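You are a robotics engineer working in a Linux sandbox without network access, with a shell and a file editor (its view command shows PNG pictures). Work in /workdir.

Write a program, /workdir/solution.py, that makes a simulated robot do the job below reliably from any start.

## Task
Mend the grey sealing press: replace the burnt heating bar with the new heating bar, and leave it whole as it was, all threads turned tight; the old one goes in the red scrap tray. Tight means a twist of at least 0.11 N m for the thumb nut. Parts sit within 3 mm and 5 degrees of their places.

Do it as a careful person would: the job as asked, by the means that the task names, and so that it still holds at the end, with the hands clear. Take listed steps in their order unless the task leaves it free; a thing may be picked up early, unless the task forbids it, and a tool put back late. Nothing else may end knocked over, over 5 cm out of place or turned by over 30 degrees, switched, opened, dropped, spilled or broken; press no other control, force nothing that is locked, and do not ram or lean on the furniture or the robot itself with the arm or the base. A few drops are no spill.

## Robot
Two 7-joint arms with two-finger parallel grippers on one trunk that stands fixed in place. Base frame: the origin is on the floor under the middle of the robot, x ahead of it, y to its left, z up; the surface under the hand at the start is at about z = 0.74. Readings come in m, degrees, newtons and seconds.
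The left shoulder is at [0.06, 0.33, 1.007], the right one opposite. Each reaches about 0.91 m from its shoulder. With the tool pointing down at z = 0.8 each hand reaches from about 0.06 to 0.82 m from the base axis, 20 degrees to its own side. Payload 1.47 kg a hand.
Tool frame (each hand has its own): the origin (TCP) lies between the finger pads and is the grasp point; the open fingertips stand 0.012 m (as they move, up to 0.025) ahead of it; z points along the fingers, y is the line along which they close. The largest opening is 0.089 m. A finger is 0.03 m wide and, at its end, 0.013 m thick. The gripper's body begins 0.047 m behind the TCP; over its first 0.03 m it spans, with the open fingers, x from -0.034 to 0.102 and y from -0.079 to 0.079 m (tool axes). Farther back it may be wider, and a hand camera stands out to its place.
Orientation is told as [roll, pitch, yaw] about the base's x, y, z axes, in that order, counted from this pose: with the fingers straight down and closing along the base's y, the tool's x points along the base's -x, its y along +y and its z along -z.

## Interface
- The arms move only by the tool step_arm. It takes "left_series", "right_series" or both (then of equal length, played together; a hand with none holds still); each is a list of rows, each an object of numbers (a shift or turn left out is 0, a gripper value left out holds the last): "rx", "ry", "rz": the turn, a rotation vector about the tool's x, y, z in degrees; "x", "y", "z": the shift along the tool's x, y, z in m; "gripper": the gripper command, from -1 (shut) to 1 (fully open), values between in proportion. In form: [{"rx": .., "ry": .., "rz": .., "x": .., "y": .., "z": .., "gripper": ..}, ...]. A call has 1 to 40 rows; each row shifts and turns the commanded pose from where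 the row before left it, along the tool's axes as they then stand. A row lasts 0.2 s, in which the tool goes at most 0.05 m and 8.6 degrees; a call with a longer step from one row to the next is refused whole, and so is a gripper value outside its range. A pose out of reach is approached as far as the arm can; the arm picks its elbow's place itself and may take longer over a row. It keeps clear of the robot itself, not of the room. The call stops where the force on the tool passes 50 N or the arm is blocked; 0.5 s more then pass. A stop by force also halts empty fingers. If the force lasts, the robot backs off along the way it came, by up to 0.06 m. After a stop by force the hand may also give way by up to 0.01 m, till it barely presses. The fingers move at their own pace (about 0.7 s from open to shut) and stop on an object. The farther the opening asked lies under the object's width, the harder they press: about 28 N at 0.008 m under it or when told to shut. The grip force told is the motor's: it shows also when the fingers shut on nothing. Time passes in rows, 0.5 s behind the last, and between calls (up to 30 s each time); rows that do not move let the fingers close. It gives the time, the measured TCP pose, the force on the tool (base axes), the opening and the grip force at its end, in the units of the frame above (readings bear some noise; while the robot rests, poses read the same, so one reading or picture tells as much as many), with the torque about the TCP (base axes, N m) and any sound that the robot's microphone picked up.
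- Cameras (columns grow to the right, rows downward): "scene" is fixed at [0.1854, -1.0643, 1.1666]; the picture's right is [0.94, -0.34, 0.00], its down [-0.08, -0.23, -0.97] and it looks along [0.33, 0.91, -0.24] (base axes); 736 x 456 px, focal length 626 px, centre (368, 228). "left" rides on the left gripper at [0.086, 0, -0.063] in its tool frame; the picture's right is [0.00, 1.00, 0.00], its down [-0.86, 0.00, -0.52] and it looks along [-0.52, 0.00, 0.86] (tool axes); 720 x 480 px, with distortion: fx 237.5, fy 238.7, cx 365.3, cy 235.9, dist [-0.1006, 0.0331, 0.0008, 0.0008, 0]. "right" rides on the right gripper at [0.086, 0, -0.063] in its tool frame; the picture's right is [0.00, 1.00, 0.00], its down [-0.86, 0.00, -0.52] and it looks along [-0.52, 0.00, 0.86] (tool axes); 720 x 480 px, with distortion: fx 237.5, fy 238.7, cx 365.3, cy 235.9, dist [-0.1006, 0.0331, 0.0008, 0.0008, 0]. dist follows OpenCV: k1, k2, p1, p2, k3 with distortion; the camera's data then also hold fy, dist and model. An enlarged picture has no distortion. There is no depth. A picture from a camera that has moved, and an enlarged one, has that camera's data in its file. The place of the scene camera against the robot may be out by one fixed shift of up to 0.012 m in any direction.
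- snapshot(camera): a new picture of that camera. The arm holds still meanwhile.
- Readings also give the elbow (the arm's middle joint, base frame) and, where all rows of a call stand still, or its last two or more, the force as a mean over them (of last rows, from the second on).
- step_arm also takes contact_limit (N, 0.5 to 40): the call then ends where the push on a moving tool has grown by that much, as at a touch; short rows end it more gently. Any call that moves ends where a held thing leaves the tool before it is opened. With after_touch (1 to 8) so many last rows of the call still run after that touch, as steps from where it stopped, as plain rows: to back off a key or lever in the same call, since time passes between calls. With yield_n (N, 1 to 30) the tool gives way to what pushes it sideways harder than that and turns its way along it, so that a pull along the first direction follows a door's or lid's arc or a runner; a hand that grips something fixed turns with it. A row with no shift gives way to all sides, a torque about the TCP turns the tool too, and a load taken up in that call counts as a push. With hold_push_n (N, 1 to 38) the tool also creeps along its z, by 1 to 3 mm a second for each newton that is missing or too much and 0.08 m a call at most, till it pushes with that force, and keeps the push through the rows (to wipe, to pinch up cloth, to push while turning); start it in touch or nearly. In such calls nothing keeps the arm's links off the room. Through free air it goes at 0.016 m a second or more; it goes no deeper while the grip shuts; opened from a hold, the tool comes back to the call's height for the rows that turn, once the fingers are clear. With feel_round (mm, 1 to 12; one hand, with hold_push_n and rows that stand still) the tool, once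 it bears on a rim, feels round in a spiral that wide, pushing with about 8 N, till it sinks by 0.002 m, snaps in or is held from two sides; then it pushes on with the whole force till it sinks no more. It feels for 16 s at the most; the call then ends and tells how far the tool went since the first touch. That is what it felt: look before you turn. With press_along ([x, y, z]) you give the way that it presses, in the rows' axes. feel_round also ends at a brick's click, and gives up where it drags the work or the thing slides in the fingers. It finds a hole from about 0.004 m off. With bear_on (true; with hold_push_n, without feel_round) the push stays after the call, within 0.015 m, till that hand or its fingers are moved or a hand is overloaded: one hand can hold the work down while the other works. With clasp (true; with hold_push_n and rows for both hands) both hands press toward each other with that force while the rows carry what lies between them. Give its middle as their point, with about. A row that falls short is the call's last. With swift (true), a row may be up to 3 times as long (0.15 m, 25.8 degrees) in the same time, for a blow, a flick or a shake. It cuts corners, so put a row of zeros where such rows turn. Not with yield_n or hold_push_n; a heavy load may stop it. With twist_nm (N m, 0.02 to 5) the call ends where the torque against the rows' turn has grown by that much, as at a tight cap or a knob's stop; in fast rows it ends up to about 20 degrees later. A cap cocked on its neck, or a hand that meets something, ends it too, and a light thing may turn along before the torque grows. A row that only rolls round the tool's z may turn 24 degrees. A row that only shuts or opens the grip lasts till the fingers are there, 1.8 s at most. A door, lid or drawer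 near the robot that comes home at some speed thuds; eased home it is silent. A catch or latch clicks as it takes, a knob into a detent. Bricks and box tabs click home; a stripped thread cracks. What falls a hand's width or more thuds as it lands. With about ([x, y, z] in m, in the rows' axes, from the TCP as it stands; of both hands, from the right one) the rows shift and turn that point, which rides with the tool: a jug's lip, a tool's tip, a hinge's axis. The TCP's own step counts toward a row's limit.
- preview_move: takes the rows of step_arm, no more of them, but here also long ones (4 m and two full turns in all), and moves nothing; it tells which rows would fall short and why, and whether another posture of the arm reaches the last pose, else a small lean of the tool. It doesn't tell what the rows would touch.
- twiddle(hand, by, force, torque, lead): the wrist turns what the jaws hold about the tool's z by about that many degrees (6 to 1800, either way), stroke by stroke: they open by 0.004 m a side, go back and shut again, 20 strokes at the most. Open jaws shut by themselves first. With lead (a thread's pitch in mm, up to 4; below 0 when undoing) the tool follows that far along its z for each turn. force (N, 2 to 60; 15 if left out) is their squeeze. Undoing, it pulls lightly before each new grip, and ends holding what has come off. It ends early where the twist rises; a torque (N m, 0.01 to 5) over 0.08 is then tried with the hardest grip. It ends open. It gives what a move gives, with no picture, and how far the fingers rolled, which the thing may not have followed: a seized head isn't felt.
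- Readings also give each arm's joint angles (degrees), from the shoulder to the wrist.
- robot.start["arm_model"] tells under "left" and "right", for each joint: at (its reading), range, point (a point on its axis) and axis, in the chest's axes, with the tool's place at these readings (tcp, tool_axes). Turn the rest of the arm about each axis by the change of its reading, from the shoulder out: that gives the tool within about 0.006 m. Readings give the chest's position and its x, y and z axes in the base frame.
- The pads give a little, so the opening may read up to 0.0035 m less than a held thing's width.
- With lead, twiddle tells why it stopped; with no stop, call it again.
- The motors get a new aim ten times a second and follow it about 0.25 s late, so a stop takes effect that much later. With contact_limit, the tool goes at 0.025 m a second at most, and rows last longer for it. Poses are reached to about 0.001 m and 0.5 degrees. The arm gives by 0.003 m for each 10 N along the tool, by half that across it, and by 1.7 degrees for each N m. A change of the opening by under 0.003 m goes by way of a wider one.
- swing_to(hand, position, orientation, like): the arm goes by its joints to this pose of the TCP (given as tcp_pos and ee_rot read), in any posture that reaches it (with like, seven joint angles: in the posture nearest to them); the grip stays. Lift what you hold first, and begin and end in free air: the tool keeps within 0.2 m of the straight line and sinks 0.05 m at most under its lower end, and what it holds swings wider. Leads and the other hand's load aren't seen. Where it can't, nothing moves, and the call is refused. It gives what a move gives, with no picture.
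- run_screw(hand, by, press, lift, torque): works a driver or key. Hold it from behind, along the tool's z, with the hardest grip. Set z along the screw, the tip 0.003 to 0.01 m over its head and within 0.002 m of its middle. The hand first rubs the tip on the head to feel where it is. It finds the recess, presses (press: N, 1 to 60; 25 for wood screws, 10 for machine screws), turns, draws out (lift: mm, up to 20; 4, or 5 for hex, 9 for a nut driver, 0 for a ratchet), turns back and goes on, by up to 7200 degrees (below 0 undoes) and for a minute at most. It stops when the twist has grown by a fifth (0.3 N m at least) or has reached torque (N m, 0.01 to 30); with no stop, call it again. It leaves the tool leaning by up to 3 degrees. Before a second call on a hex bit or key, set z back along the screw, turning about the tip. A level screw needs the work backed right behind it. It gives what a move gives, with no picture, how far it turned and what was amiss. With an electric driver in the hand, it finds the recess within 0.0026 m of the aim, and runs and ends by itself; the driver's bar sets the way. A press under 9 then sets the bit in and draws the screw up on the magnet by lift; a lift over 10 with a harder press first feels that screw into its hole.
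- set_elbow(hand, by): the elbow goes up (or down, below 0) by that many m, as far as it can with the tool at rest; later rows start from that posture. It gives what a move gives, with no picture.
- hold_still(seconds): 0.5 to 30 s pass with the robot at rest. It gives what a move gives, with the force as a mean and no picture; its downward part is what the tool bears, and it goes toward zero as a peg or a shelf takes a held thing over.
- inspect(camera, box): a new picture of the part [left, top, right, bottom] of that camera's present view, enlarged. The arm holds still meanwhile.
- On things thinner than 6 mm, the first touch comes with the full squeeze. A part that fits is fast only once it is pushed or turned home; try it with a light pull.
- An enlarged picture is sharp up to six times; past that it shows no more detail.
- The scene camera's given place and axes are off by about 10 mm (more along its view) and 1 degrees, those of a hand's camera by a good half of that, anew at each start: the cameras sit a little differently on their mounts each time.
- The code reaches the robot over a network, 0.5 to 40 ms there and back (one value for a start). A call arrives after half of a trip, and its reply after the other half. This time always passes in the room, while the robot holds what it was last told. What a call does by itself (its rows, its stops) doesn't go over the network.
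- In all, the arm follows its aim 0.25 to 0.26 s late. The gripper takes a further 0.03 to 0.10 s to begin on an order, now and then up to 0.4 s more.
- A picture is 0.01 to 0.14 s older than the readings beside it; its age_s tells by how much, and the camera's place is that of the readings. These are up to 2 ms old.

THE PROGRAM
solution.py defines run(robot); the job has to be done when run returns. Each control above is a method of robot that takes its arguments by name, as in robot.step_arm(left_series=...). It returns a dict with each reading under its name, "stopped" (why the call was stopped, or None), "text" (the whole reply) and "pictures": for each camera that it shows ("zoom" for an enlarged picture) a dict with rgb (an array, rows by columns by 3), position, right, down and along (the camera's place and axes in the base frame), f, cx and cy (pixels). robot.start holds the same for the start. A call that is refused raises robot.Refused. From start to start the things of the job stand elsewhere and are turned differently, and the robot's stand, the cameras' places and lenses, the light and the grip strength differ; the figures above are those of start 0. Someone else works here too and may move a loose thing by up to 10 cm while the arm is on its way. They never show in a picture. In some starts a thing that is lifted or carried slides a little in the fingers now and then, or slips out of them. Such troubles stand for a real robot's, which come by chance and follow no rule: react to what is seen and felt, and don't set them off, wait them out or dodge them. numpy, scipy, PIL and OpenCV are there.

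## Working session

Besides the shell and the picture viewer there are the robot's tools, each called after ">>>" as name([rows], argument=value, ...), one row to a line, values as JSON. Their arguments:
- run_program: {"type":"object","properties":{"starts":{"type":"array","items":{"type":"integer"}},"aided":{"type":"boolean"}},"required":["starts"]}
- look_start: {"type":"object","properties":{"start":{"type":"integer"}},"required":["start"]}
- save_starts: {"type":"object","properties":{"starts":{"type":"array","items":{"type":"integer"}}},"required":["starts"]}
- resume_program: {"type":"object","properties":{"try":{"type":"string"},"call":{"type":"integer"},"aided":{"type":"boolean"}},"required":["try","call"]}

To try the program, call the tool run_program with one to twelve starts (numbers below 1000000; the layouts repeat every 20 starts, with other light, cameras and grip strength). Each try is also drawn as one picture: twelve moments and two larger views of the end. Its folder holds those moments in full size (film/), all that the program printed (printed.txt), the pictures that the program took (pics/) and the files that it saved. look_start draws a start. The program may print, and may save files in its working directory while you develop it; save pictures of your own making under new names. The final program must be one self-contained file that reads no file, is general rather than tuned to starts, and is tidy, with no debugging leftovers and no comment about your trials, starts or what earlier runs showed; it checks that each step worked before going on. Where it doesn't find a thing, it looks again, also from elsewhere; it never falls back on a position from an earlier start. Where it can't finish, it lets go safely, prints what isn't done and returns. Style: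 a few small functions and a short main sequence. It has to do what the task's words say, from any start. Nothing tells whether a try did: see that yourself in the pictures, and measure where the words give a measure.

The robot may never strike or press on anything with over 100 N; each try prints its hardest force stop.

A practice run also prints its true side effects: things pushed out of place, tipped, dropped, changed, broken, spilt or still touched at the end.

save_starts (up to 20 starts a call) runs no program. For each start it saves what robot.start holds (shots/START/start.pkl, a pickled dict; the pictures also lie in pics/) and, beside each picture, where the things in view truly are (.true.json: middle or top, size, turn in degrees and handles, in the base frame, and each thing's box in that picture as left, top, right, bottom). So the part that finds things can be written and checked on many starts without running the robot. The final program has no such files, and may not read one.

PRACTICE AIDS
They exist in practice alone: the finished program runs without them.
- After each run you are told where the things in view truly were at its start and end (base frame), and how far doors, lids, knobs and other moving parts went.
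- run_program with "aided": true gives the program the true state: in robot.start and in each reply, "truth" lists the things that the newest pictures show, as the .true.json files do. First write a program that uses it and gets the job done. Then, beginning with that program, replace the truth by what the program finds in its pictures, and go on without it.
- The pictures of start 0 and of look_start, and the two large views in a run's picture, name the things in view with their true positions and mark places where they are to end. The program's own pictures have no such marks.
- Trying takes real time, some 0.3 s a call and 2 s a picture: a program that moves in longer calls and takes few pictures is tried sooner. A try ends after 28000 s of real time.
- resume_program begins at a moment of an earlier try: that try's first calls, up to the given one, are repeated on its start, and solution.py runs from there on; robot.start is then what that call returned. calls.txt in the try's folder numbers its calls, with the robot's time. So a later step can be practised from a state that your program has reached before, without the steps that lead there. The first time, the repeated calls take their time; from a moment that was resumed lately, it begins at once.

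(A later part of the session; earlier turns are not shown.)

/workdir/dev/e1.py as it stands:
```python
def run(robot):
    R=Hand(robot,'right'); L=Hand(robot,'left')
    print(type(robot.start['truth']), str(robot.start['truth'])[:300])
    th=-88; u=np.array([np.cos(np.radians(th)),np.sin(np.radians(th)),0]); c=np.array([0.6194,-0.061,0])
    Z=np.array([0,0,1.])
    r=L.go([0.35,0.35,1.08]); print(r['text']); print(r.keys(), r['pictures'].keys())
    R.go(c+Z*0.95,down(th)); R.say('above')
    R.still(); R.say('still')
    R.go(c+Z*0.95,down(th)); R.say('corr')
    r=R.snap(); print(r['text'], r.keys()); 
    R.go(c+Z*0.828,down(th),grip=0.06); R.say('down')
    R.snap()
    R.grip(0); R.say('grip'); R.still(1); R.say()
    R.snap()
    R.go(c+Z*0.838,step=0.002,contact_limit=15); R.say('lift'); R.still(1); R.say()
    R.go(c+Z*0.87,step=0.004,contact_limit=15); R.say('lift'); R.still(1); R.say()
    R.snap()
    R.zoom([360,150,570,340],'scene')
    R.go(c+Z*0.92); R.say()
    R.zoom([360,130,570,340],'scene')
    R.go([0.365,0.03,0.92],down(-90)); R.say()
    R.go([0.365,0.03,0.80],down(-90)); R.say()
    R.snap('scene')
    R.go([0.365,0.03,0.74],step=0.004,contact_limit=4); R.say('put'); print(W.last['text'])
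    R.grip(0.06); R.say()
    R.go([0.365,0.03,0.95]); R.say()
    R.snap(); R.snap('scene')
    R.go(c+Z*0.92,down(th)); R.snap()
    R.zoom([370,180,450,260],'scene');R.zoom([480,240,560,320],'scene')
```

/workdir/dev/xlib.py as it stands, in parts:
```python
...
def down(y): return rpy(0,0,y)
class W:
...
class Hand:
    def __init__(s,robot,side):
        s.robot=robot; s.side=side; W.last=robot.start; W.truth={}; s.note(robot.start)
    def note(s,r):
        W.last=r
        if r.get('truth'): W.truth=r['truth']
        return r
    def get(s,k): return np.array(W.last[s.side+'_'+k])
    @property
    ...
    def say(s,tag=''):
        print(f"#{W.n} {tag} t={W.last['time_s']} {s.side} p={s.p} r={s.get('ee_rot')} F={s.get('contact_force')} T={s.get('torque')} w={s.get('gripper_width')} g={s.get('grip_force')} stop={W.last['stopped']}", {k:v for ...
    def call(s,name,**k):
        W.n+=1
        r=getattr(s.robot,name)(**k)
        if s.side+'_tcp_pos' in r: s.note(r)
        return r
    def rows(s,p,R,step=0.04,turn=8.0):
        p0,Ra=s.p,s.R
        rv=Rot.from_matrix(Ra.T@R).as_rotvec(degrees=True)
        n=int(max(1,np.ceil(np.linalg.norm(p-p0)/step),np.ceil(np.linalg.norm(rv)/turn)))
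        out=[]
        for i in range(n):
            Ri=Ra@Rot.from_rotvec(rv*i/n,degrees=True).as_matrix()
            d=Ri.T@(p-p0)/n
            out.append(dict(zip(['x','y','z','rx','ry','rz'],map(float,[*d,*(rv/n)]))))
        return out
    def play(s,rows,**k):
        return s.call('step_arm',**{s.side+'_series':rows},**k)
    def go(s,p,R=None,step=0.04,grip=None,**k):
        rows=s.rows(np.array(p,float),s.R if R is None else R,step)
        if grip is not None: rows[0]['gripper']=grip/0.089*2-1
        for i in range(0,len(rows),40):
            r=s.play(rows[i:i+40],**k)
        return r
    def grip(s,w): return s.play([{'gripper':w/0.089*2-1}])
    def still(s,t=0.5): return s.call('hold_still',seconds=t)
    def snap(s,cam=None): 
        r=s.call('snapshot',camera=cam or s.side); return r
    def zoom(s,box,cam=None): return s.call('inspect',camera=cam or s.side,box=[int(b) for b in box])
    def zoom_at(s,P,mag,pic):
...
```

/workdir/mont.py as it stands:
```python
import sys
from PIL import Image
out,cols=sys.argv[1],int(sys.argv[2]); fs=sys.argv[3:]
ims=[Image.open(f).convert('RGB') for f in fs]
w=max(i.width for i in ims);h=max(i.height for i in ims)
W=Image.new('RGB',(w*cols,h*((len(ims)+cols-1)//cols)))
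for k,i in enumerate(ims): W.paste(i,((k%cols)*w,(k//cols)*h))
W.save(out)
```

>>> run_program(starts=[3], aided=true)

```text
start 3: the program ran to its end; ended at 57 s after 73 calls; force stops 0; side effects: none; picture: runs/004_start3/film.png
truly, at the start (base frame, m): grey press body middle [0.615, -0.041, 0.789], turned -88.0 degrees; new heating bar middle [0.474, 0.069, 0.756], turned -62.0 degrees; cloth cover middle [0.619, -0.061, 0.798], turned -88.0 degrees; press arm middle [0.619, -0.046, 0.827], turned -88.0 degrees; thumb nut middle [0.616, 0.055, 0.803], turned -88.0 degrees; thumb nut middle [0.623, -0.177, 0.803], turned -88.0 degrees; scrap tray top [0.442, -0.162, 0.744], turned -59.0 degrees; yellow sample cone middle [0.387, 0.315, 0.806], turned -90.0 degrees; blue sample cone middle [0.463, 0.315, 0.806], turned -90.0 degrees; card rest middle [0.474, 0.069, 0.746], turned -62.0 degrees; red scrap tray middle [0.442, -0.162, 0.751], turned -59.0 degrees; red sample cone middle [0.539, 0.315, 0.806], turned -90.0 degrees; cone carrier middle [0.501, 0.315, 0.782], turned -90.0 degrees; green sample cone middle [0.615, 0.315, 0.806], turned -90.0 degrees
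truly, at the end (base frame, m): grey press body middle [0.615, -0.041, 0.789], turned -88.0 degrees; new heating bar middle [0.474, 0.069, 0.756], turned -62.0 degrees; cloth cover middle [0.619, -0.061, 0.798], turned -88.0 degrees; press arm middle [0.619, -0.046, 0.827], turned -88.0 degrees; thumb nut middle [0.616, 0.055, 0.803], turned -88.0 degrees; thumb nut middle [0.623, -0.177, 0.803], turned -88.0 degrees; scrap tray top [0.442, -0.162, 0.744], turned -59.0 degrees; leaflet middle [0.785, -0.02, 0.873], turned -88.0 degrees; card rest middle [0.474, 0.069, 0.746], turned -62.0 degrees; yellow sample cone middle [0.387, 0.315, 0.806], turned -90.0 degrees; red scrap tray middle [0.442, -0.162, 0.751], turned -59.0 degrees; blue sample cone middle [0.463, 0.315, 0.806], turned -90.0 degrees; toothpick pot middle [0.376, 0.47, 0.769], turned -90.0 degrees; red sample cone middle [0.539, 0.315, 0.806], turned -90.0 degrees; cone carrier middle [0.501, 0.315, 0.782], turned -90.0 degrees; green sample cone middle [0.615, 0.315, 0.806], turned -90.0 degrees
1, 0.0, -89.9]]
#56  t=44.9 right p=[ 0.6196 -0.0596  0.9212] r=[ -0.1   0.  -89.9] F=[-0.3  0.8  0. ] T=[0.   0.   0.02] w=0.0887 g=0.1 stop=None 
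#57 zero t=45.6 right p=[ 0.6197 -0.0596  0.9213] r=[ -0.1   0.  -90. ] F=[-0.2 -0.2  0.2] T=[-0.01 -0.01 -0.02] w=0.0887 g=0.0 stop=None 
#58 zero t=46.4 right p=[ 0.6197 -0.0596  0.9213] r=[ -0.1   0.  -90. ] F=[0.7 0.1 0.6] T=[ 0.    0.01 -0.03] w=0.0887 g=0.0 stop=None 
#59 zero t=47.1 right p=[ 0.6197 -0.0596  0.9213] r=[ -0.1   0.  -90. ] F=[ 0.2 -0.3  0.5] T=[ 0.04  0.01 -0.01] w=0.0887 g=0.0 stop=None 
#60 down t=47.8 right p=[ 0.6197 -0.0602  0.9006] r=[  0.   0. -90.] F=[-0.5 -0.3 -0.3] T=[-0.01  0.01  0.01] w=0.0887 g=0.0 stop=None 
#61 up t=48.6 right p=[ 0.6198 -0.0596  0.919 ] r=[ -0.1   0.  -90. ] F=[ 0.4 -0.3  0.3] T=[-0.01  0.    0.  ] w=0.0887 g=0.1 stop=None 
#62 down t=51.1 right p=[ 0.6198 -0.06    0.9006] r=[ -0.1   0.  -90. ] F=[-0.4 -1.4 -0.6] T=[0.   0.01 0.02] w=0.0887 g=0.0 stop=None 
#63 up t=53.6 right p=[ 0.62   -0.0606  0.92  ] r=[ -0.1   0.  -90. ] F=[-0.1  0.7 -1. ] T=[ 0.02 -0.02 -0.02] w=0.0887 g=0.0 stop=None 
#64 x t=54.4 right p=[ 0.6203 -0.0398  0.9195] r=[ -0.1  -0.1 -90. ] F=[0.1 0.8 0. ] T=[0.03 0.01 0.02] w=0.0887 g=0.0 stop=None 
#65 -x t=55.2 right p=[ 0.6208 -0.06    0.9193] r=[ -0.1   0.  -89.9] F=[-0.4  0.   0.7] T=[ 0.05 -0.01  0.  ] w=0.0887 g=0.1 stop=None 
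#66 y t=56.1 right p=[ 0.6412 -0.0599  0.919 ] r=[ -0.1   0.  -90. ] F=[-0.2  0.7 -0.1] T=[ 0.02 -0.01  0.  ] w=0.0887 g=0.2 stop=None 
#67 -y t=56.8 right p=[ 0.6204 -0.0604  0.9181] r=[  0.   0. -90.] F=[ 0.5 -0.3 -0.4] T=[ 0.02  0.03 -0.01] w=0.0887 g=0.0 stop=None 
[0.62, 0.05, 0.83] every row is in reach ['stopped', 'text', 'every row is in reach', 'truth', 'pictures']
[0.62, 0.09, 0.83] every row is in reach ['stopped', 'text', 'every row is in reach', 'truth', 'pictures']
[0.62, 0.12, 0.83] every row is in reach ['stopped', 'text', 'every row is in reach', 'truth', 'pictures']
[0.62, 0.15, 0.83] right hand would fall short: row 6 (row 6: the arm is stretched; short by 0.028 m and 1.0 degrees; no clear posture reaches the last pose from here; it does with the tool turned by [25.0, -17.0, 0.0] degrees about the base axes) ['stopped', 'text', 'right hand would fall short', 'truth', 'pictures']
[0.62, 0.09, 0.92] every row is in reach ['stopped', 'text', 'every row is in reach', 'truth', 'pictures']
[0.62, 0.09, 0.78] every row is in reach ['stopped', 'text', 'every row is in reach', 'truth', 'pictures']
```

```bash
cd /workdir; head -c 2600 runs/004*/printed.txt
```

```text
#2 start t=5.8 right p=[ 0.6203 -0.0593  0.9199] r=[ -0.1   0.  -89.8] F=[ 0.  -1.2  0.1] T=[ 0.02 -0.01  0.02] w=0.0887 g=0.0 stop=None 
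x 0.0005 [[-0.9, 0.7, -0.1], [0.2, 0.0, 0.3], [0.0, 0.0, 0.0], [0.8, 0.9, -0.2], [-1.0, 0.6, 1.2], [-0.1, 0.0, -0.3], [0.6, 0.5, -0.1]] [ -0.1   0.  -89.8]
x -0.0005 [[0.0, 0.1, -1.0], [0.0, -0.1, 0.0], [-0.2, -1.2, 0.3], [0.4, -1.1, 0.3], [0.0, 0.1, 0.0], [-0.8, -1.0, -0.2], [0.0, 0.1, 0.0]] [ -0.1   0.  -89.8]
y 0.0005 [[1.2, -0.6, -0.1], [1.2, 0.4, 0.0], [-0.5, -0.1, 0.4], [0.0, 0.0, 0.0], [1.4, 0.3, -0.2], [-0.3, 0.1, 0.5], [0.7, -0.6, -1.2]] [ -0.1   0.  -89.8]
y -0.0005 [[-0.9, 0.7, 0.3], [0.1, -0.1, 0.0], [0.0, 0.0, -0.1], [-1.5, -0.6, 0.2], [0.6, 0.5, -0.1], [-1.6, -0.5, 0.0], [-0.7, 0.3, 0.3]] [ -0.1   0.  -89.8]
z 0.0005 [[0.9, -0.5, -0.2], [0.0, 0.0, -0.1], [0.2, 1.3, 0.2], [-0.4, -1.1, -1.4], [0.0, 0.3, -0.8], [0.0, -0.1, 0.0], [0.2, -0.3, -1.2]] [ -0.1   0.  -89.8]
z -0.0005 [[0.0, 0.0, 0.0], [0.3, 1.0, 1.2], [-0.5, -1.0, 1.1], [0.4, 1.2, -0.3], [0.0, -0.1, 0.1], [-0.1, -0.2, 1.2], [-0.3, -1.0, 1.2]] [ -0.1   0.  -89.8]
rz 0.2 [[-0.1, 0.0, -90.3], [-0.1, 0.0, -90.3], [-0.1, 0.0, -90.3], [-0.1, 0.0, -90.8], [-0.1, 0.0, -90.8], [-0.1, 0.0, -91.3]]
rz -0.2 [[-0.1, 0.0, -90.9], [-0.1, 0.0, -91.0], [-0.1, 0.0, -90.4], [-0.1, 0.0, -90.5], [-0.1, 0.0, -90.5], [-0.1, 0.0, -89.9]]
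#56  t=44.9 right p=[ 0.6196 -0.0596  0.9212] r=[ -0.1   0.  -89.9] F=[-0.3  0.8  0. ] T=[0.   0.   0.02] w=0.0887 g=0.1 stop=None 
#57 zero t=45.6 right p=[ 0.6197 -0.0596  0.9213] r=[ -0.1   0.  -90. ] F=[-0.2 -0.2  0.2] T=[-0.01 -0.01 -0.02] w=0.0887 g=0.0 stop=None 
#58 zero t=46.4 right p=[ 0.6197 -0.0596  0.9213] r=[ -0.1   0.  -90. ] F=[0.7 0.1 0.6] T=[ 0.    0.01 -0.03] w=0.0887 g=0.0 stop=None 
#59 zero t=47.1 right p=[ 0.6197 -0.0596  0.9213] r=[ -0.1   0.  -90. ] F=[ 0.2 -0.3  0.5] T=[ 0.04  0.01 -0.01] w=0.0887 g=0.0 stop=None 
#60 down t=47.8 right p=[ 0.6197 -0.0602  0.9006] r=[  0.   0. -90.] F=[-0.5 -0.3 -0.3] T=[-0.01  0.01  0.01] w=0.0887 g=0.0 stop=None 
#61 up t=48.6 right p=[ 0.6198 -0.0596  0.919 ] r=[ -0.1   0.  -90. ] F=[ 0.4 -0.3  0.3] T=[-0.01  0.    0.  ] w=0.0887 g=0.1 stop=None 
#62 down t=51.1 right p=[ 0.6198 -0.06    0.9006] r=[ -0.1   0.  -90. ] F=[-0.4 -1.4 -0.6] T=[0.   0.01 0.02] w=0.0887 g=0.0 stop=None 
#63 up t=53.6 right p=[ 0.62   -0.0606  0.92  ] r=[ -0.1   0.  -90. ] F=[-0.1  0.7 -1. ] T=[ 0.02 -0.02 -0.02] w=0.0887 g=0.0 stop=None 
#64 x t=54.4 right p=[ 0.6203 -0.0398  0.9195] r=[ -0.1  -0.1 -90. ] F=[0.1 0.8 0. ] T=[0.03 0.01 0.02] w=0.0887 g=0.0 stop=None 
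#65 -x t=55.2 right p=[ 0.6208 -0.06
```

```bash
cd /workdir/dev; python3 - <<'E'
s=open('xlib.py').read()
s=s.replace("s.note(robot.start)\n","s.note(robot.start); s.sync()\n    def sync(s,g=1.0):\n        if g==1: s.cp,s.cR=s.p,s.R\n        else:\n            s.cp=s.cp+g*(s.p-s.cp); s.cR=s.cR@Rot.from_rotvec(g*Rot.from_matrix(s.cR.T@s.R).as_rotvec()).as_matrix()\n",1)
s=s.replace("p0,Ra=s.p,s.R","p0,Ra=s.cp,s.cR")
s=s.replace("""        rows=s.rows(np.array(p,float),s.R if R is None else R,step)""","""        R=s.cR if R is None else R; p=np.array(p,float)
        rows=s.rows(p,R,step)""")
s=s.replace("""            r=s.play(rows[i:i+40],**k)
""","""            r=s.play(rows[i:i+40],**k)
            if r['stopped']: break
        s.cp,s.cR=p,R
        s.sync(1.0 if r['stopped'] else 0.2)
""")
s+='''
Z=np.array([0,0,1.])
def vec(a): return np.array([np.cos(np.radians(a)),np.sin(np.radians(a)),0])
def look(h,P,mags):
    pic=h.snap()['pictures'][h.side]
    for q,m in zip(P,mags): h.zoom_at(q,m,pic)
def extra():
    print('   ',[l for l in W.last['text'].split('\\n') if not l.startswith(('left_','right_','chest','time'))])
def tr(*names):
    print('    truth',[(t['name'],t['centre'],t['yaw'],t['tilt'],t['size']) for t in W.truth if any(n in t['name'] for n in names) and 'centre' in t])
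'''
open('xlib.py','w').write(s)
E
cat > e3.py <<'E'
def run(robot):
    R=Hand(robot,'right'); L=Hand(robot,'left')
    th=-88.3; u=vec(th); c=np.array([0.6194,-0.061,0])
    L.go([0.35,0.35,1.08])
    R.go(c+Z*0.90,down(th),grip=0.06)
    R.go(c+Z*0.838); R.grip(0); R.say('grip')
    R.go(c+Z*0.87,step=0.005); R.go(c+Z*0.92)
    R.go([0.5,-0.385,0.92],down(0)); R.go([0.5,-0.385,0.81])
    R.go([0.5,-0.385,0.74],step=0.004,contact_limit=4); R.say('put')
    R.grip(0.05); R.go([0.5,-0.385,0.92]); R.snap(); tr('arm')
    n=c+0.116*u
    R.go(n+Z*0.92,down(th),grip=0.034); R.go(n+Z*0.86); look(R,[n+Z*0.811],[4]); 
    R.go(n+Z*0.831); R.say('at nut'); R.zoom([480,240,560,320],'scene')
    R.grip(0); R.say('nut gripped'); look(R,[n+Z*0.811],[4]); R.grip(0.03)
    for i in range(3):
        R.call('twiddle',hand='right',by=-1800,force=20,lead=-1.0); R.sync(); R.say('tw'); extra()
        if R.get('grip_force')>3: break
    look(R,[R.p+[0,0,-0.02]],[4]); tr('nut'); R.zoom([480,240,560,320],'scene')
    R.go(R.p+Z*0.03,step=0.003,contact_limit=6); R.say('up')
    look(R,[R.p+[0,0,-0.02],n+Z*0.8],[4,4]); tr('nut'); R.zoom([480,210,560,320],'scene')
E
cat xlib.py e3.py > ../solution.py
```

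```text
(no output)
```

>>> run_program(starts=[3], aided=true)

```text
start 3: the program ran to its end; ended at 195 s after 33 calls; force stops 0; side effects: none; picture: runs/005_start3/film.png
truly, at the start (base frame, m): grey press body middle [0.615, -0.041, 0.789], turned -88.0 degrees; new heating bar middle [0.474, 0.069, 0.756], turned -62.0 degrees; cloth cover middle [0.619, -0.061, 0.798], turned -88.0 degrees; press arm middle [0.619, -0.046, 0.827], turned -88.0 degrees; thumb nut middle [0.616, 0.055, 0.803], turned -88.0 degrees; thumb nut middle [0.623, -0.177, 0.803], turned -88.0 degrees; scrap tray top [0.442, -0.162, 0.744], turned -59.0 degrees; yellow sample cone middle [0.387, 0.315, 0.806], turned -90.0 degrees; blue sample cone middle [0.463, 0.315, 0.806], turned -90.0 degrees; card rest middle [0.474, 0.069, 0.746], turned -62.0 degrees; red scrap tray middle [0.442, -0.162, 0.751], turned -59.0 degrees; red sample cone middle [0.539, 0.315, 0.806], turned -90.0 degrees; cone carrier middle [0.501, 0.315, 0.782], turned -90.0 degrees; green sample cone middle [0.615, 0.315, 0.806], turned -90.0 degrees
truly, at the end (base frame, m): grey press body middle [0.615, -0.041, 0.789], turned -88.0 degrees; new heating bar middle [0.474, 0.069, 0.756], turned -62.0 degrees; cloth cover middle [0.619, -0.061, 0.798], turned -88.0 degrees; press arm middle [0.484, -0.385, 0.762], turned 0.0 degrees; thumb nut middle [0.616, 0.055, 0.803], turned -88.0 degrees; thumb nut middle [0.623, -0.177, 0.807], turned -120.0 degrees; scrap tray top [0.442, -0.162, 0.744], turned -59.0 degrees; red scrap tray middle [0.442, -0.162, 0.751], turned -59.0 degrees; leaflet middle [0.785, -0.02, 0.873], turned -88.0 degrees; yellow sample cone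 middle [0.387, 0.315, 0.806], turned -90.0 degrees; blue sample cone middle [0.463, 0.315, 0.806], turned -90.0 degrees; card rest middle [0.474, 0.069, 0.746], turned -62.0 degrees; red sample cone middle [0.539, 0.315, 0.806], turned -90.0 degrees; toothpick pot middle [0.376, 0.47, 0.769], turned -90.0 degrees; cone carrier middle [0.501, 0.315, 0.782], turned -90.0 degrees; green sample cone middle [0.615, 0.315, 0.806], turned -90.0 degrees
#4 grip t=9.2 right p=[ 0.6185 -0.0602  0.8375] r=[ -0.1   0.  -88.3] F=[-1.  -0.1 -1. ] T=[0.01 0.   0.03] w=0.0306 g=27.7 stop=None 
#9 put t=19.5 right p=[ 0.4993 -0.3855  0.7767] r=[ 0.   0.  -0.2] F=[ 0.1  0.5 -2.3] T=[0.   0.01 0.01] w=0.0306 g=28.4 stop=stopped in row 11 (right hand): the force on the tool changed by as much as was asked; the commanded pose now lies on the row's line, as far along as the tool got 
    truth [('press arm', [0.484, -0.385, 0.762], 0.0, 0, [0.33, 0.052, 0.045])]
#17 at nut t=26.4 right p=[ 0.6226 -0.1764  0.8315] r=[ -0.2  -0.1 -88.1] F=[0.1 0.6 0.8] T=[-0.04  0.    0.  ] w=0.0336 g=0.1 stop=None 
#19 nut gripped t=27.4 right p=[ 0.6228 -0.1768  0.8312] r=[ -0.2  -0.1 -88.2] F=[ 1.1 -0.2  0.6] T=[0.02 0.   0.  ] w=0.0226 g=27.9 stop=None 
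#23 tw t=90.3 right p=[ 0.6224 -0.1766  0.8345] r=[-0.3 -0.4 21.9] F=[ 0.3 -0.6  0.9] T=[ 0.    0.01 -0.03] w=0.0348 g=0.1 stop=None 
    ['fingers rolled: -830.0', 'strokes: 6']
#24 tw t=161.3 right p=[ 0.6219 -0.1776  0.8371] r=[ 0.6 -0.3 22.4] F=[0.2 0.2 0.1] T=[0.01 0.   0.01] w=0.0348 g=0.0 stop=None 
    ['fingers rolled: -900.0', 'strokes: 6']
#25 tw t=192.5 right p=[ 0.6224 -0.1777  0.8392] r=[  -0.9    0.  -177.4] F=[ 0.4  0.6 -0.3] T=[-0.05 -0.02 -0.02] w=0.0348 g=0.1 stop=it turns too hard, or the strokes slip, at about 0.03 N m 
    ['fingers rolled: -32.0', 'strokes: 2', 'stopped: it turns too hard, or the strokes slip, at about 0.03 N m']
    truth [('thumb nut', [0.616, 0.055, 0.803], -88.0, 0, [0.023, 0.023, 0.016]), ('thumb nut', [0.623, -0.177, 0.807], -120.0, 0, [0.023, 0.023, 0.016])]
#29 up t=195.3 right p=[ 0.6227 -0.1782  0.8695] r=[  -0.9    0.1 -177.4] F=[-0.1 -0.9  0. ] T=[-0.01 -0.05  0.05] w=0.0348 g=0.1 stop=None 
    truth [('thumb nut', [0.616, 0.055, 0.803], -88.0, 0, [0.023, 0.023, 0.016]), ('thumb nut', [0.623, -0.177, 0.807], -120.0, 0, [0.023, 0.023, 0.016])]
```

```bash
cd /workdir; ls runs/005*/pics | grep png | tr '\n' ' '; python3 mont.py m.png 3 $(ls runs/005*/pics/*zoom.png)
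```

```text
000_left.png 000_right.png 000_scene.png 015_right.png 019_right.png 020_zoom.png 022_zoom.png 024_right.png 025_zoom.png 033_right.png 034_zoom.png 035_zoom.png 037_right.png 038_zoom.png 039_zoom.png 040_zoom.png 
```

View /workdir/m.png

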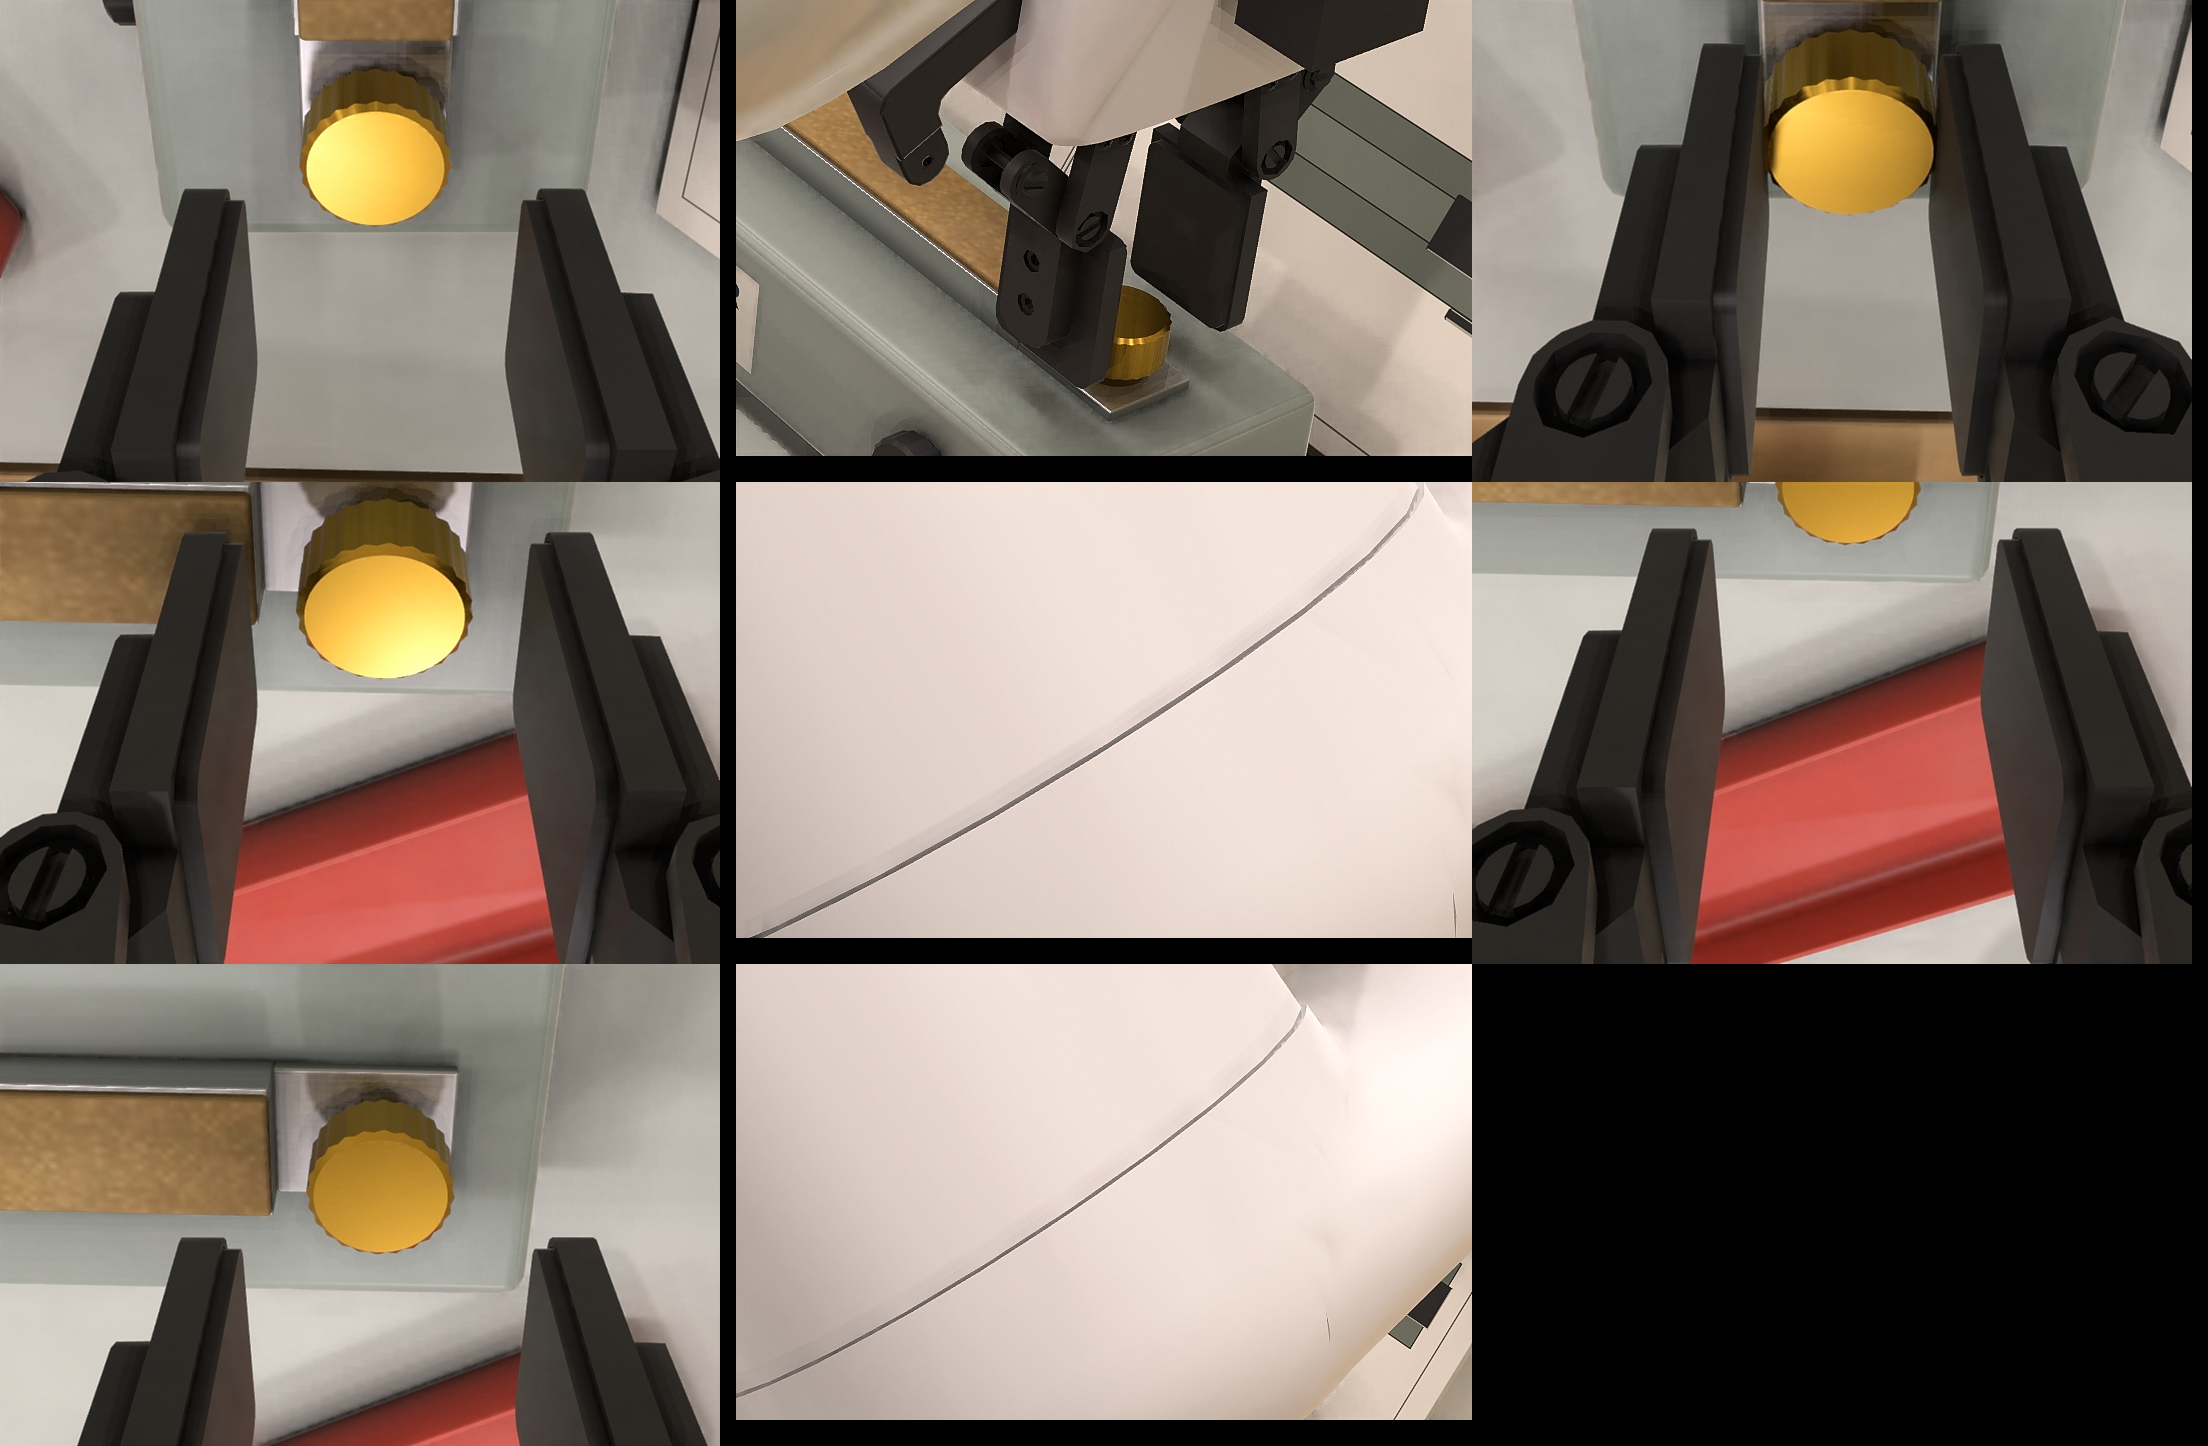

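```bash
cd /workdir/dev; tail -12 ../runs/005*/calls.txt | tr '\n' ';'; cat > e4.py <<'E'
def run(robot):
    R=Hand(robot,'right'); L=Hand(robot,'left')
    th=-88.3; u=vec(th); c=np.array([0.6194,-0.061,0])
    n=c+0.116*u; n=np.array([0.6227,-0.177,0])
    R.go(n+Z*0.86,down(th)); R.say()
    R.go(n+Z*0.831); R.grip(0); R.say('g')
    for i in range(8):
        z=R.cp[2]
        R.go(R.cp+Z*0.003,step=0.001,contact_limit=5); R.say('pull'); 
        if not W.last['stopped']: break
        R.go(n+Z*z)
        R.go(R.cp+Z*0.0002,down(th+90)); R.say('turned'); R.grip(0.03); R.go(R.cp,down(th)); R.grip(0)
    R.go(R.p+Z*0.03,step=0.003,contact_limit=6); R.say('up')
    look(R,[R.p+[0,0,-0.02],n+Z*0.8],[4,4]); tr('nut'); R.zoom([480,210,560,320],'scene')
    R.go([0.53,-0.28,0.87]);  R.go([0.53,-0.28,0.80]); R.go([0.53,-0.28,0.74],step=0.004,contact_limit=3); R.say('put')
    R.grip(0.035); R.go([0.53,-0.28,0.80]); look(R,[[0.53,-0.28,0.75]],[4]); tr('nut')
    R.go([0.53,-0.28,0.90]); R.go(n+Z*0.85); look(R,[n+Z*0.8],[6]);  R.zoom([480,240,560,320],'scene')
    R.go([0.4,-0.3,1.0])
    n=c-0.116*u
    L.go(n+Z*0.92,down(th+180),grip=0.034); L.go(n+Z*0.87); look(L,[n+Z*0.811],[4]); L.go(n+Z*0.831); L.say('at nut')
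    L.zoom([370,170,460,270],'scene')
    for i in range(4):
        L.call('twiddle',hand='left',by=-1800,force=20,lead=-0.8); L.sync(); L.say('tw'); extra(); L.snap(); tr('nut')
        if L.get('grip_force')>3 or W.last['stopped']: break
E
cat xlib.py e4.py > ../solution.py
```

```text
22 28.4 s step_arm;23 90.3 s twiddle;24 161.3 s twiddle;25 192.5 s twiddle;26 192.5 s snapshot;27 192.5 s inspect;28 192.6 s inspect;29 195.3 s step_arm;30 195.3 s snapshot;31 195.3 s inspect;32 195.3 s inspect;33 195.3 s inspect;
```

>>> resume_program(try="005_start3", call=29, aided=true)

```text
start 3: the program ran to its end; ended at 273 s after 30 calls; force stops 0; side effects: spare sealer is still touched; picture: runs/006_start3/film.png
truly, at the start (base frame, m): grey press body middle [0.615, -0.041, 0.789], turned -88.0 degrees; new heating bar middle [0.474, 0.069, 0.756], turned -62.0 degrees; cloth cover middle [0.619, -0.061, 0.798], turned -88.0 degrees; press arm middle [0.619, -0.046, 0.827], turned -88.0 degrees; thumb nut middle [0.616, 0.055, 0.803], turned -88.0 degrees; thumb nut middle [0.623, -0.177, 0.803], turned -88.0 degrees; scrap tray top [0.442, -0.162, 0.744], turned -59.0 degrees; yellow sample cone middle [0.387, 0.315, 0.806], turned -90.0 degrees; blue sample cone middle [0.463, 0.315, 0.806], turned -90.0 degrees; card rest middle [0.474, 0.069, 0.746], turned -62.0 degrees; red scrap tray middle [0.442, -0.162, 0.751], turned -59.0 degrees; red sample cone middle [0.539, 0.315, 0.806], turned -90.0 degrees; cone carrier middle [0.501, 0.315, 0.782], turned -90.0 degrees; green sample cone middle [0.615, 0.315, 0.806], turned -90.0 degrees
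truly, at the end (base frame, m): grey press body middle [0.589, -0.088, 0.789], turned -96.0 degrees; new heating bar middle [0.474, 0.069, 0.756], turned -62.0 degrees; cloth cover middle [0.591, -0.108, 0.798], turned -96.0 degrees; press arm middle [0.485, -0.385, 0.762], turned 0.0 degrees; thumb nut middle [0.603, 0.007, 0.803], turned -96.0 degrees; thumb nut middle [0.53, -0.279, 0.748], turned -75.0 degrees; scrap tray top [0.436, -0.161, 0.744], turned -61.0 degrees; leaflet middle [0.785, -0.02, 0.873], turned -88.0 degrees; card rest middle [0.474, 0.069, 0.746], turned -62.0 degrees; green sample cone middle [0.615, 0.315, 0.806], turned -90.0 degrees; red scrap tray middle [0.436, -0.161, 0.751], turned -61.0 degrees; cone carrier middle [0.501, 0.315, 0.782], turned -90.0 degrees; blue sample cone middle [0.463, 0.315, 0.806], turned -90.0 degrees; yellow sample cone middle [0.387, 0.315, 0.806], turned -90.0 degrees; green t-shirt middle [0.356, -0.585, 0.762]; red checked tea towel middle [0.593, -0.567, 0.759]
#1  t=248.6 right p=[ 0.6232 -0.1774  0.8599] r=[  0.    0.  -88.1] F=[-1.3  0.1  0.2] T=[-0.01  0.01 -0.01] w=0.0224 g=27.7 stop=None 
#3 g t=250.0 right p=[ 0.6227 -0.1771  0.8356] r=[  0.1  -0.1 -88.2] F=[-4.3 -2.3  9.5] T=[-0.05  0.09  0.03] w=0.022 g=28.1 stop=None 
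#4 pull t=251.3 right p=[ 0.6227 -0.1771  0.8356] r=[  0.1  -0.1 -88.1] F=[-0.9 -0.9  4.5] T=[-0.03  0.04  0.01] w=0.022 g=27.8 stop=None 
#5 up t=252.5 right p=[ 0.6226 -0.1771  0.8356] r=[  0.   -0.1 -88.2] F=[-0.5  0.9  0.2] T=[-0.06 -0.01  0.04] w=0.022 g=27.8 stop=stopped in row 3 (right hand): the force on the tool changed by as much as was asked; the commanded pose now lies on the row's line, as far along as the tool got 
    truth [('thumb nut', [0.616, 0.055, 0.803], -88.0, 0, [0.023, 0.023, 0.016]), ('thumb nut', [0.622, -0.177, 0.808], -73.0, 0, [0.023, 0.023, 0.016])]
#12 put t=257.0 right p=[ 0.5302 -0.2795  0.7762] r=[  0.    0.  -88.2] F=[-0.3 -0.1  1. ] T=[0.02 0.01 0.03] w=0.0224 g=27.9 stop=stopped in row 8 (right hand): the force on the tool changed by as much as was asked; the commanded pose now lies on the row's line, as far along as the tool got 
    truth [('thumb nut', [0.603, 0.007, 0.803], -96.0, 0, [0.023, 0.023, 0.016]), ('thumb nut', [0.53, -0.279, 0.748], -75.0, 0, [0.023, 0.023, 0.016])]
#27 at nut t=270.3 left p=[0.6199 0.0545 0.8627] r=[ 0.5 -0.3 91.7] F=[-10.8   6.   42.5] T=[ 0.74  1.44 -0.03] w=0.0372 g=9.0 stop=None 
#29 tw t=272.6 left p=[0.617  0.0565 0.8638] r=[ 1.6 -1.  91.8] F=[-0.1  0.3  2.5] T=[-0.02 -0.01  0.04] w=0.0 g=21.5 stop=the jaws are shut, and hold nothing 
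    ['fingers rolled: 0.0', 'strokes: 0', 'stopped: the jaws are shut, and hold nothing']
    truth [('thumb nut', [0.603, 0.007, 0.803], -96.0, 0, [0.023, 0.023, 0.016]), ('thumb nut', [0.53, -0.279, 0.748], -75.0, 0, [0.023, 0.023, 0.016])]
```

```bash
cd /workdir/dev; cat > e5.py <<'E'
def turn(h,by,rise,step=20,**k):
    n=int(np.ceil(abs(by)/step))
    r=h.play([{'rz':by/n,'z':-rise/n}]*n,**k)
    h.cR=h.cR@Rot.from_euler('z',by,degrees=True).as_matrix(); h.cp=h.cp+Z*rise
    if r['stopped']: h.sync()
    return r
def run(robot):
    R=Hand(robot,'right'); L=Hand(robot,'left')
    th=-88.3; u=vec(th); c=np.array([0.6194,-0.061,0])
    n=np.array([0.6227,-0.177,0])
    R.grip(0.031); R.go(n+Z*0.831,down(-160)); R.say()
    R.grip(0)
    for i in range(4):
        turn(R,-4,0,step=2); R.say('break')
    turn(R,16,0); R.say('back')
    for i in range(16):
        turn(R,-180,0.0004); R.say('turned'); R.snap(); tr('nut')
        if i>5:
            z=R.cp.copy(); R.go(z+Z*0.002,step=0.001); R.still(); R.say('   pull')
            if R.get('contact_force')[2]>-2: 
                R.go(z+Z*0.004,step=0.001); R.still(); R.say('   pull2')
                if R.get('contact_force')[2]>-2: break
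            R.go(z)
        R.grip(0.031); turn(R,180,0,step=23); R.grip(0)
    R.go(R.cp+Z*0.03,step=0.003); R.say('up')
    R.go(R.cp,down(th))
    look(R,[R.p+[0,0,-0.02]],[4]); tr('nut')
    R.go([0.53,-0.28,0.87]);  R.go([0.53,-0.28,0.80]); R.go([0.53,-0.28,0.74],step=0.004,contact_limit=3); R.say('put')
    R.grip(0.035); R.go([0.53,-0.28,0.80]); look(R,[[0.53,-0.28,0.75]],[4]); tr('nut')
    R.go([0.53,-0.28,0.90]); R.go(n+Z*0.85); look(R,[n+Z*0.8],[6]);  R.zoom([480,240,560,320],'scene')
    R.go([0.4,-0.3,1.0])
    n=c-0.116*u
    L.go(n+Z*0.92,down(th+180),grip=0.034); L.go(n+Z*0.87); look(L,[n+Z*0.811],[4]); L.go(n+Z*0.831); L.say('at nut')
    L.zoom([370,170,460,270],'scene')
    for i in range(4):
        L.call('twiddle',hand='left',by=-1800,force=20,lead=-0.8); L.sync(); L.say('tw'); extra(); L.snap(); tr('nut')
        if L.get('grip_force')>3 or W.last['stopped']: break
E
sed -i "s/    print('    truth',\[(t\['name'\],t\['centre'\],t\['yaw'\],t\['tilt'\],t\['size'\])/    print('    truth',[(t['name'][:9],t['centre'],t['yaw'],t['tilt'])/" xlib.py
python3 - <<'E'
s=open('xlib.py').read()
s=s.replace("        if s.side+'_tcp_pos' in r: s.note(r)\n","        if r.get('truth'): W.truth=r['truth']\n        if s.side+'_tcp_pos' in r: s.note(r)\n")
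s=s.replace("stop={W.last['stopped']}","{str(W.last['stopped'] or '')[:70]}")
open('xlib.py','w').write(s)
E
cat xlib.py e5.py > ../solution.py
```

```text
(no output)
```

>>> resume_program(try="005_start3", call=19, aided=true)

```text
start 3: the program ran to its end; ended at 108 s after 69 calls; force stops 0; side effects: cover nut0 is still touched; picture: runs/007_start3/film.png
truly, at the start (base frame, m): grey press body middle [0.615, -0.041, 0.789], turned -88.0 degrees; new heating bar middle [0.474, 0.069, 0.756], turned -62.0 degrees; cloth cover middle [0.619, -0.061, 0.798], turned -88.0 degrees; press arm middle [0.619, -0.046, 0.827], turned -88.0 degrees; thumb nut middle [0.616, 0.055, 0.803], turned -88.0 degrees; thumb nut middle [0.623, -0.177, 0.803], turned -88.0 degrees; scrap tray top [0.442, -0.162, 0.744], turned -59.0 degrees; yellow sample cone middle [0.387, 0.315, 0.806], turned -90.0 degrees; blue sample cone middle [0.463, 0.315, 0.806], turned -90.0 degrees; card rest middle [0.474, 0.069, 0.746], turned -62.0 degrees; red scrap tray middle [0.442, -0.162, 0.751], turned -59.0 degrees; red sample cone middle [0.539, 0.315, 0.806], turned -90.0 degrees; cone carrier middle [0.501, 0.315, 0.782], turned -90.0 degrees; green sample cone middle [0.615, 0.315, 0.806], turned -90.0 degrees
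truly, at the end (base frame, m): grey press body middle [0.634, -0.044, 0.789], turned -81.0 degrees; new heating bar middle [0.474, 0.069, 0.756], turned -62.0 degrees; cloth cover middle [0.642, -0.063, 0.798], turned -81.0 degrees; press arm middle [0.485, -0.385, 0.762], turned 0.0 degrees; thumb nut middle [0.623, 0.052, 0.803], turned -80.0 degrees; thumb nut middle [0.66, -0.177, 0.805], turned -1.0 degrees; scrap tray top [0.439, -0.159, 0.744], turned -60.0 degrees; card rest middle [0.474, 0.069, 0.746], turned -62.0 degrees; leaflet middle [0.791, -0.019, 0.873], turned -87.0 degrees; green sample cone middle [0.615, 0.315, 0.806], turned -90.0 degrees; cone carrier middle [0.501, 0.315, 0.782], turned -90.0 degrees; red scrap tray middle [0.439, -0.159, 0.751], turned -60.0 degrees; blue sample cone middle [0.463, 0.315, 0.806], turned -90.0 degrees; yellow sample cone middle [0.387, 0.315, 0.806], turned -90.0 degrees; green t-shirt middle [0.356, -0.585, 0.762]; red checked tea towel middle [0.593, -0.567, 0.759]
.0, 0), ('thumb nut', [0.65, -0.171, 0.803], 34.0, 0)]
#19 turned t=50.6 right p=[ 0.6224 -0.1807  0.8294] r=[   0.1   -0.3 -145.1] F=[ 0.7  0.4 -0.8] T=[0.02 0.02 0.01] w=0.0 g=22.7  
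    truth [('thumb nut', [0.623, 0.053, 0.803], -81.0, 0), ('thumb nut', [0.658, -0.177, 0.804], -152.0, 0)]
#24 turned t=58.0 right p=[ 0.6212 -0.1797  0.8287] r=[   0.2   -0.2 -145. ] F=[-0.2 -0.2 -0.2] T=[-0.02  0.    0.02] w=0.0002 g=22.5  
    truth [('thumb nut', [0.623, 0.052, 0.803], -81.0, 0), ('thumb nut', [0.659, -0.177, 0.804], -8.0, 0)]
#29 turned t=64.6 right p=[ 0.6219 -0.1788  0.8293] r=[   0.1   -0.3 -145. ] F=[-0.7  0.3  0.1] T=[-0.03  0.   -0.03] w=0.0 g=22.6  
    truth [('thumb nut', [0.623, 0.052, 0.803], -81.0, 0), ('thumb nut', [0.659, -0.177, 0.804], 115.0, 0)]
#34 turned t=71.0 right p=[ 0.6215 -0.1796  0.829 ] r=[   0.1   -0.2 -145.1] F=[0.1 0.  0.6] T=[ 0.    0.04 -0.02] w=0.0001 g=22.9  
    truth [('thumb nut', [0.623, 0.052, 0.803], -81.0, 0), ('thumb nut', [0.659, -0.177, 0.804], -126.0, 0)]
#39 turned t=77.8 right p=[ 0.6214 -0.1796  0.8297] r=[   0.    -0.3 -144.9] F=[-0.5 -0.4  0.4] T=[0. 0. 0.] w=0.0 g=22.7  
    truth [('thumb nut', [0.623, 0.052, 0.803], -81.0, 0), ('thumb nut', [0.66, -0.177, 0.805], -1.0, 0)]
#42    pull t=79.9 right p=[ 0.6214 -0.1794  0.8315] r=[   0.    -0.3 -145. ] F=[ 0.   0.  -0.4] T=[-0.01 -0.01 -0.01] w=0.0 g=22.8  
#44    pull2 t=82.0 right p=[ 0.6213 -0.1792  0.8335] r=[   0.    -0.3 -145. ] F=[ 0.6 -0.3  0.2] T=[0.   0.02 0.01] w=0.0 g=22.6  
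#45 up t=84.8 right p=[ 0.6212 -0.1797  0.8637] r=[   0.    -0.3 -145. ] F=[-0.7  0.1  0.2] T=[ 0.01 -0.01  0.  ] w=0.0 g=23.0  
    truth [('thumb nut', [0.623, 0.052, 0.803], -81.0, 0), ('thumb nut', [0.66, -0.177, 0.805], -1.0, 0)]
#51 put t=92.7 right p=[ 0.5312 -0.2805  0.7645] r=[  0.    0.  -88.1] F=[ 0.7 -0.9  0.7] T=[0.02 0.   0.02] w=0.0 g=22.5 stopped in row 11 (right hand): the force on the tool changed by as mu 
    truth [('thumb nut', [0.623, 0.052, 0.803], -81.0, 0), ('thumb nut', [0.66, -0.177, 0.805], -1.0, 0)]
#66 at nut t=106.8 left p=[0.6183 0.0549 0.834 ] r=[-0.3  0.4 91.5] F=[0.1 0.7 4.4] T=[-0.01 -0.08 -0.01] w=0.0346 g=0.5  
#68 tw t=108.1 left p=[0.6163 0.0555 0.8353] r=[-0.1  0.  91.6] F=[-0.1  1.   1.7] T=[0.   0.02 0.04] w=0.0 g=20.6 the grip shut on nothing 
    ['fingers rolled: 0.0', 'strokes: 0', 'stopped: the grip shut on nothing']
    truth [('thumb nut', [0.623, 0.052, 0.803], -80.0, 0), ('thumb nut', [0.66, -0.177, 0.805], -1.0, 0)]
```

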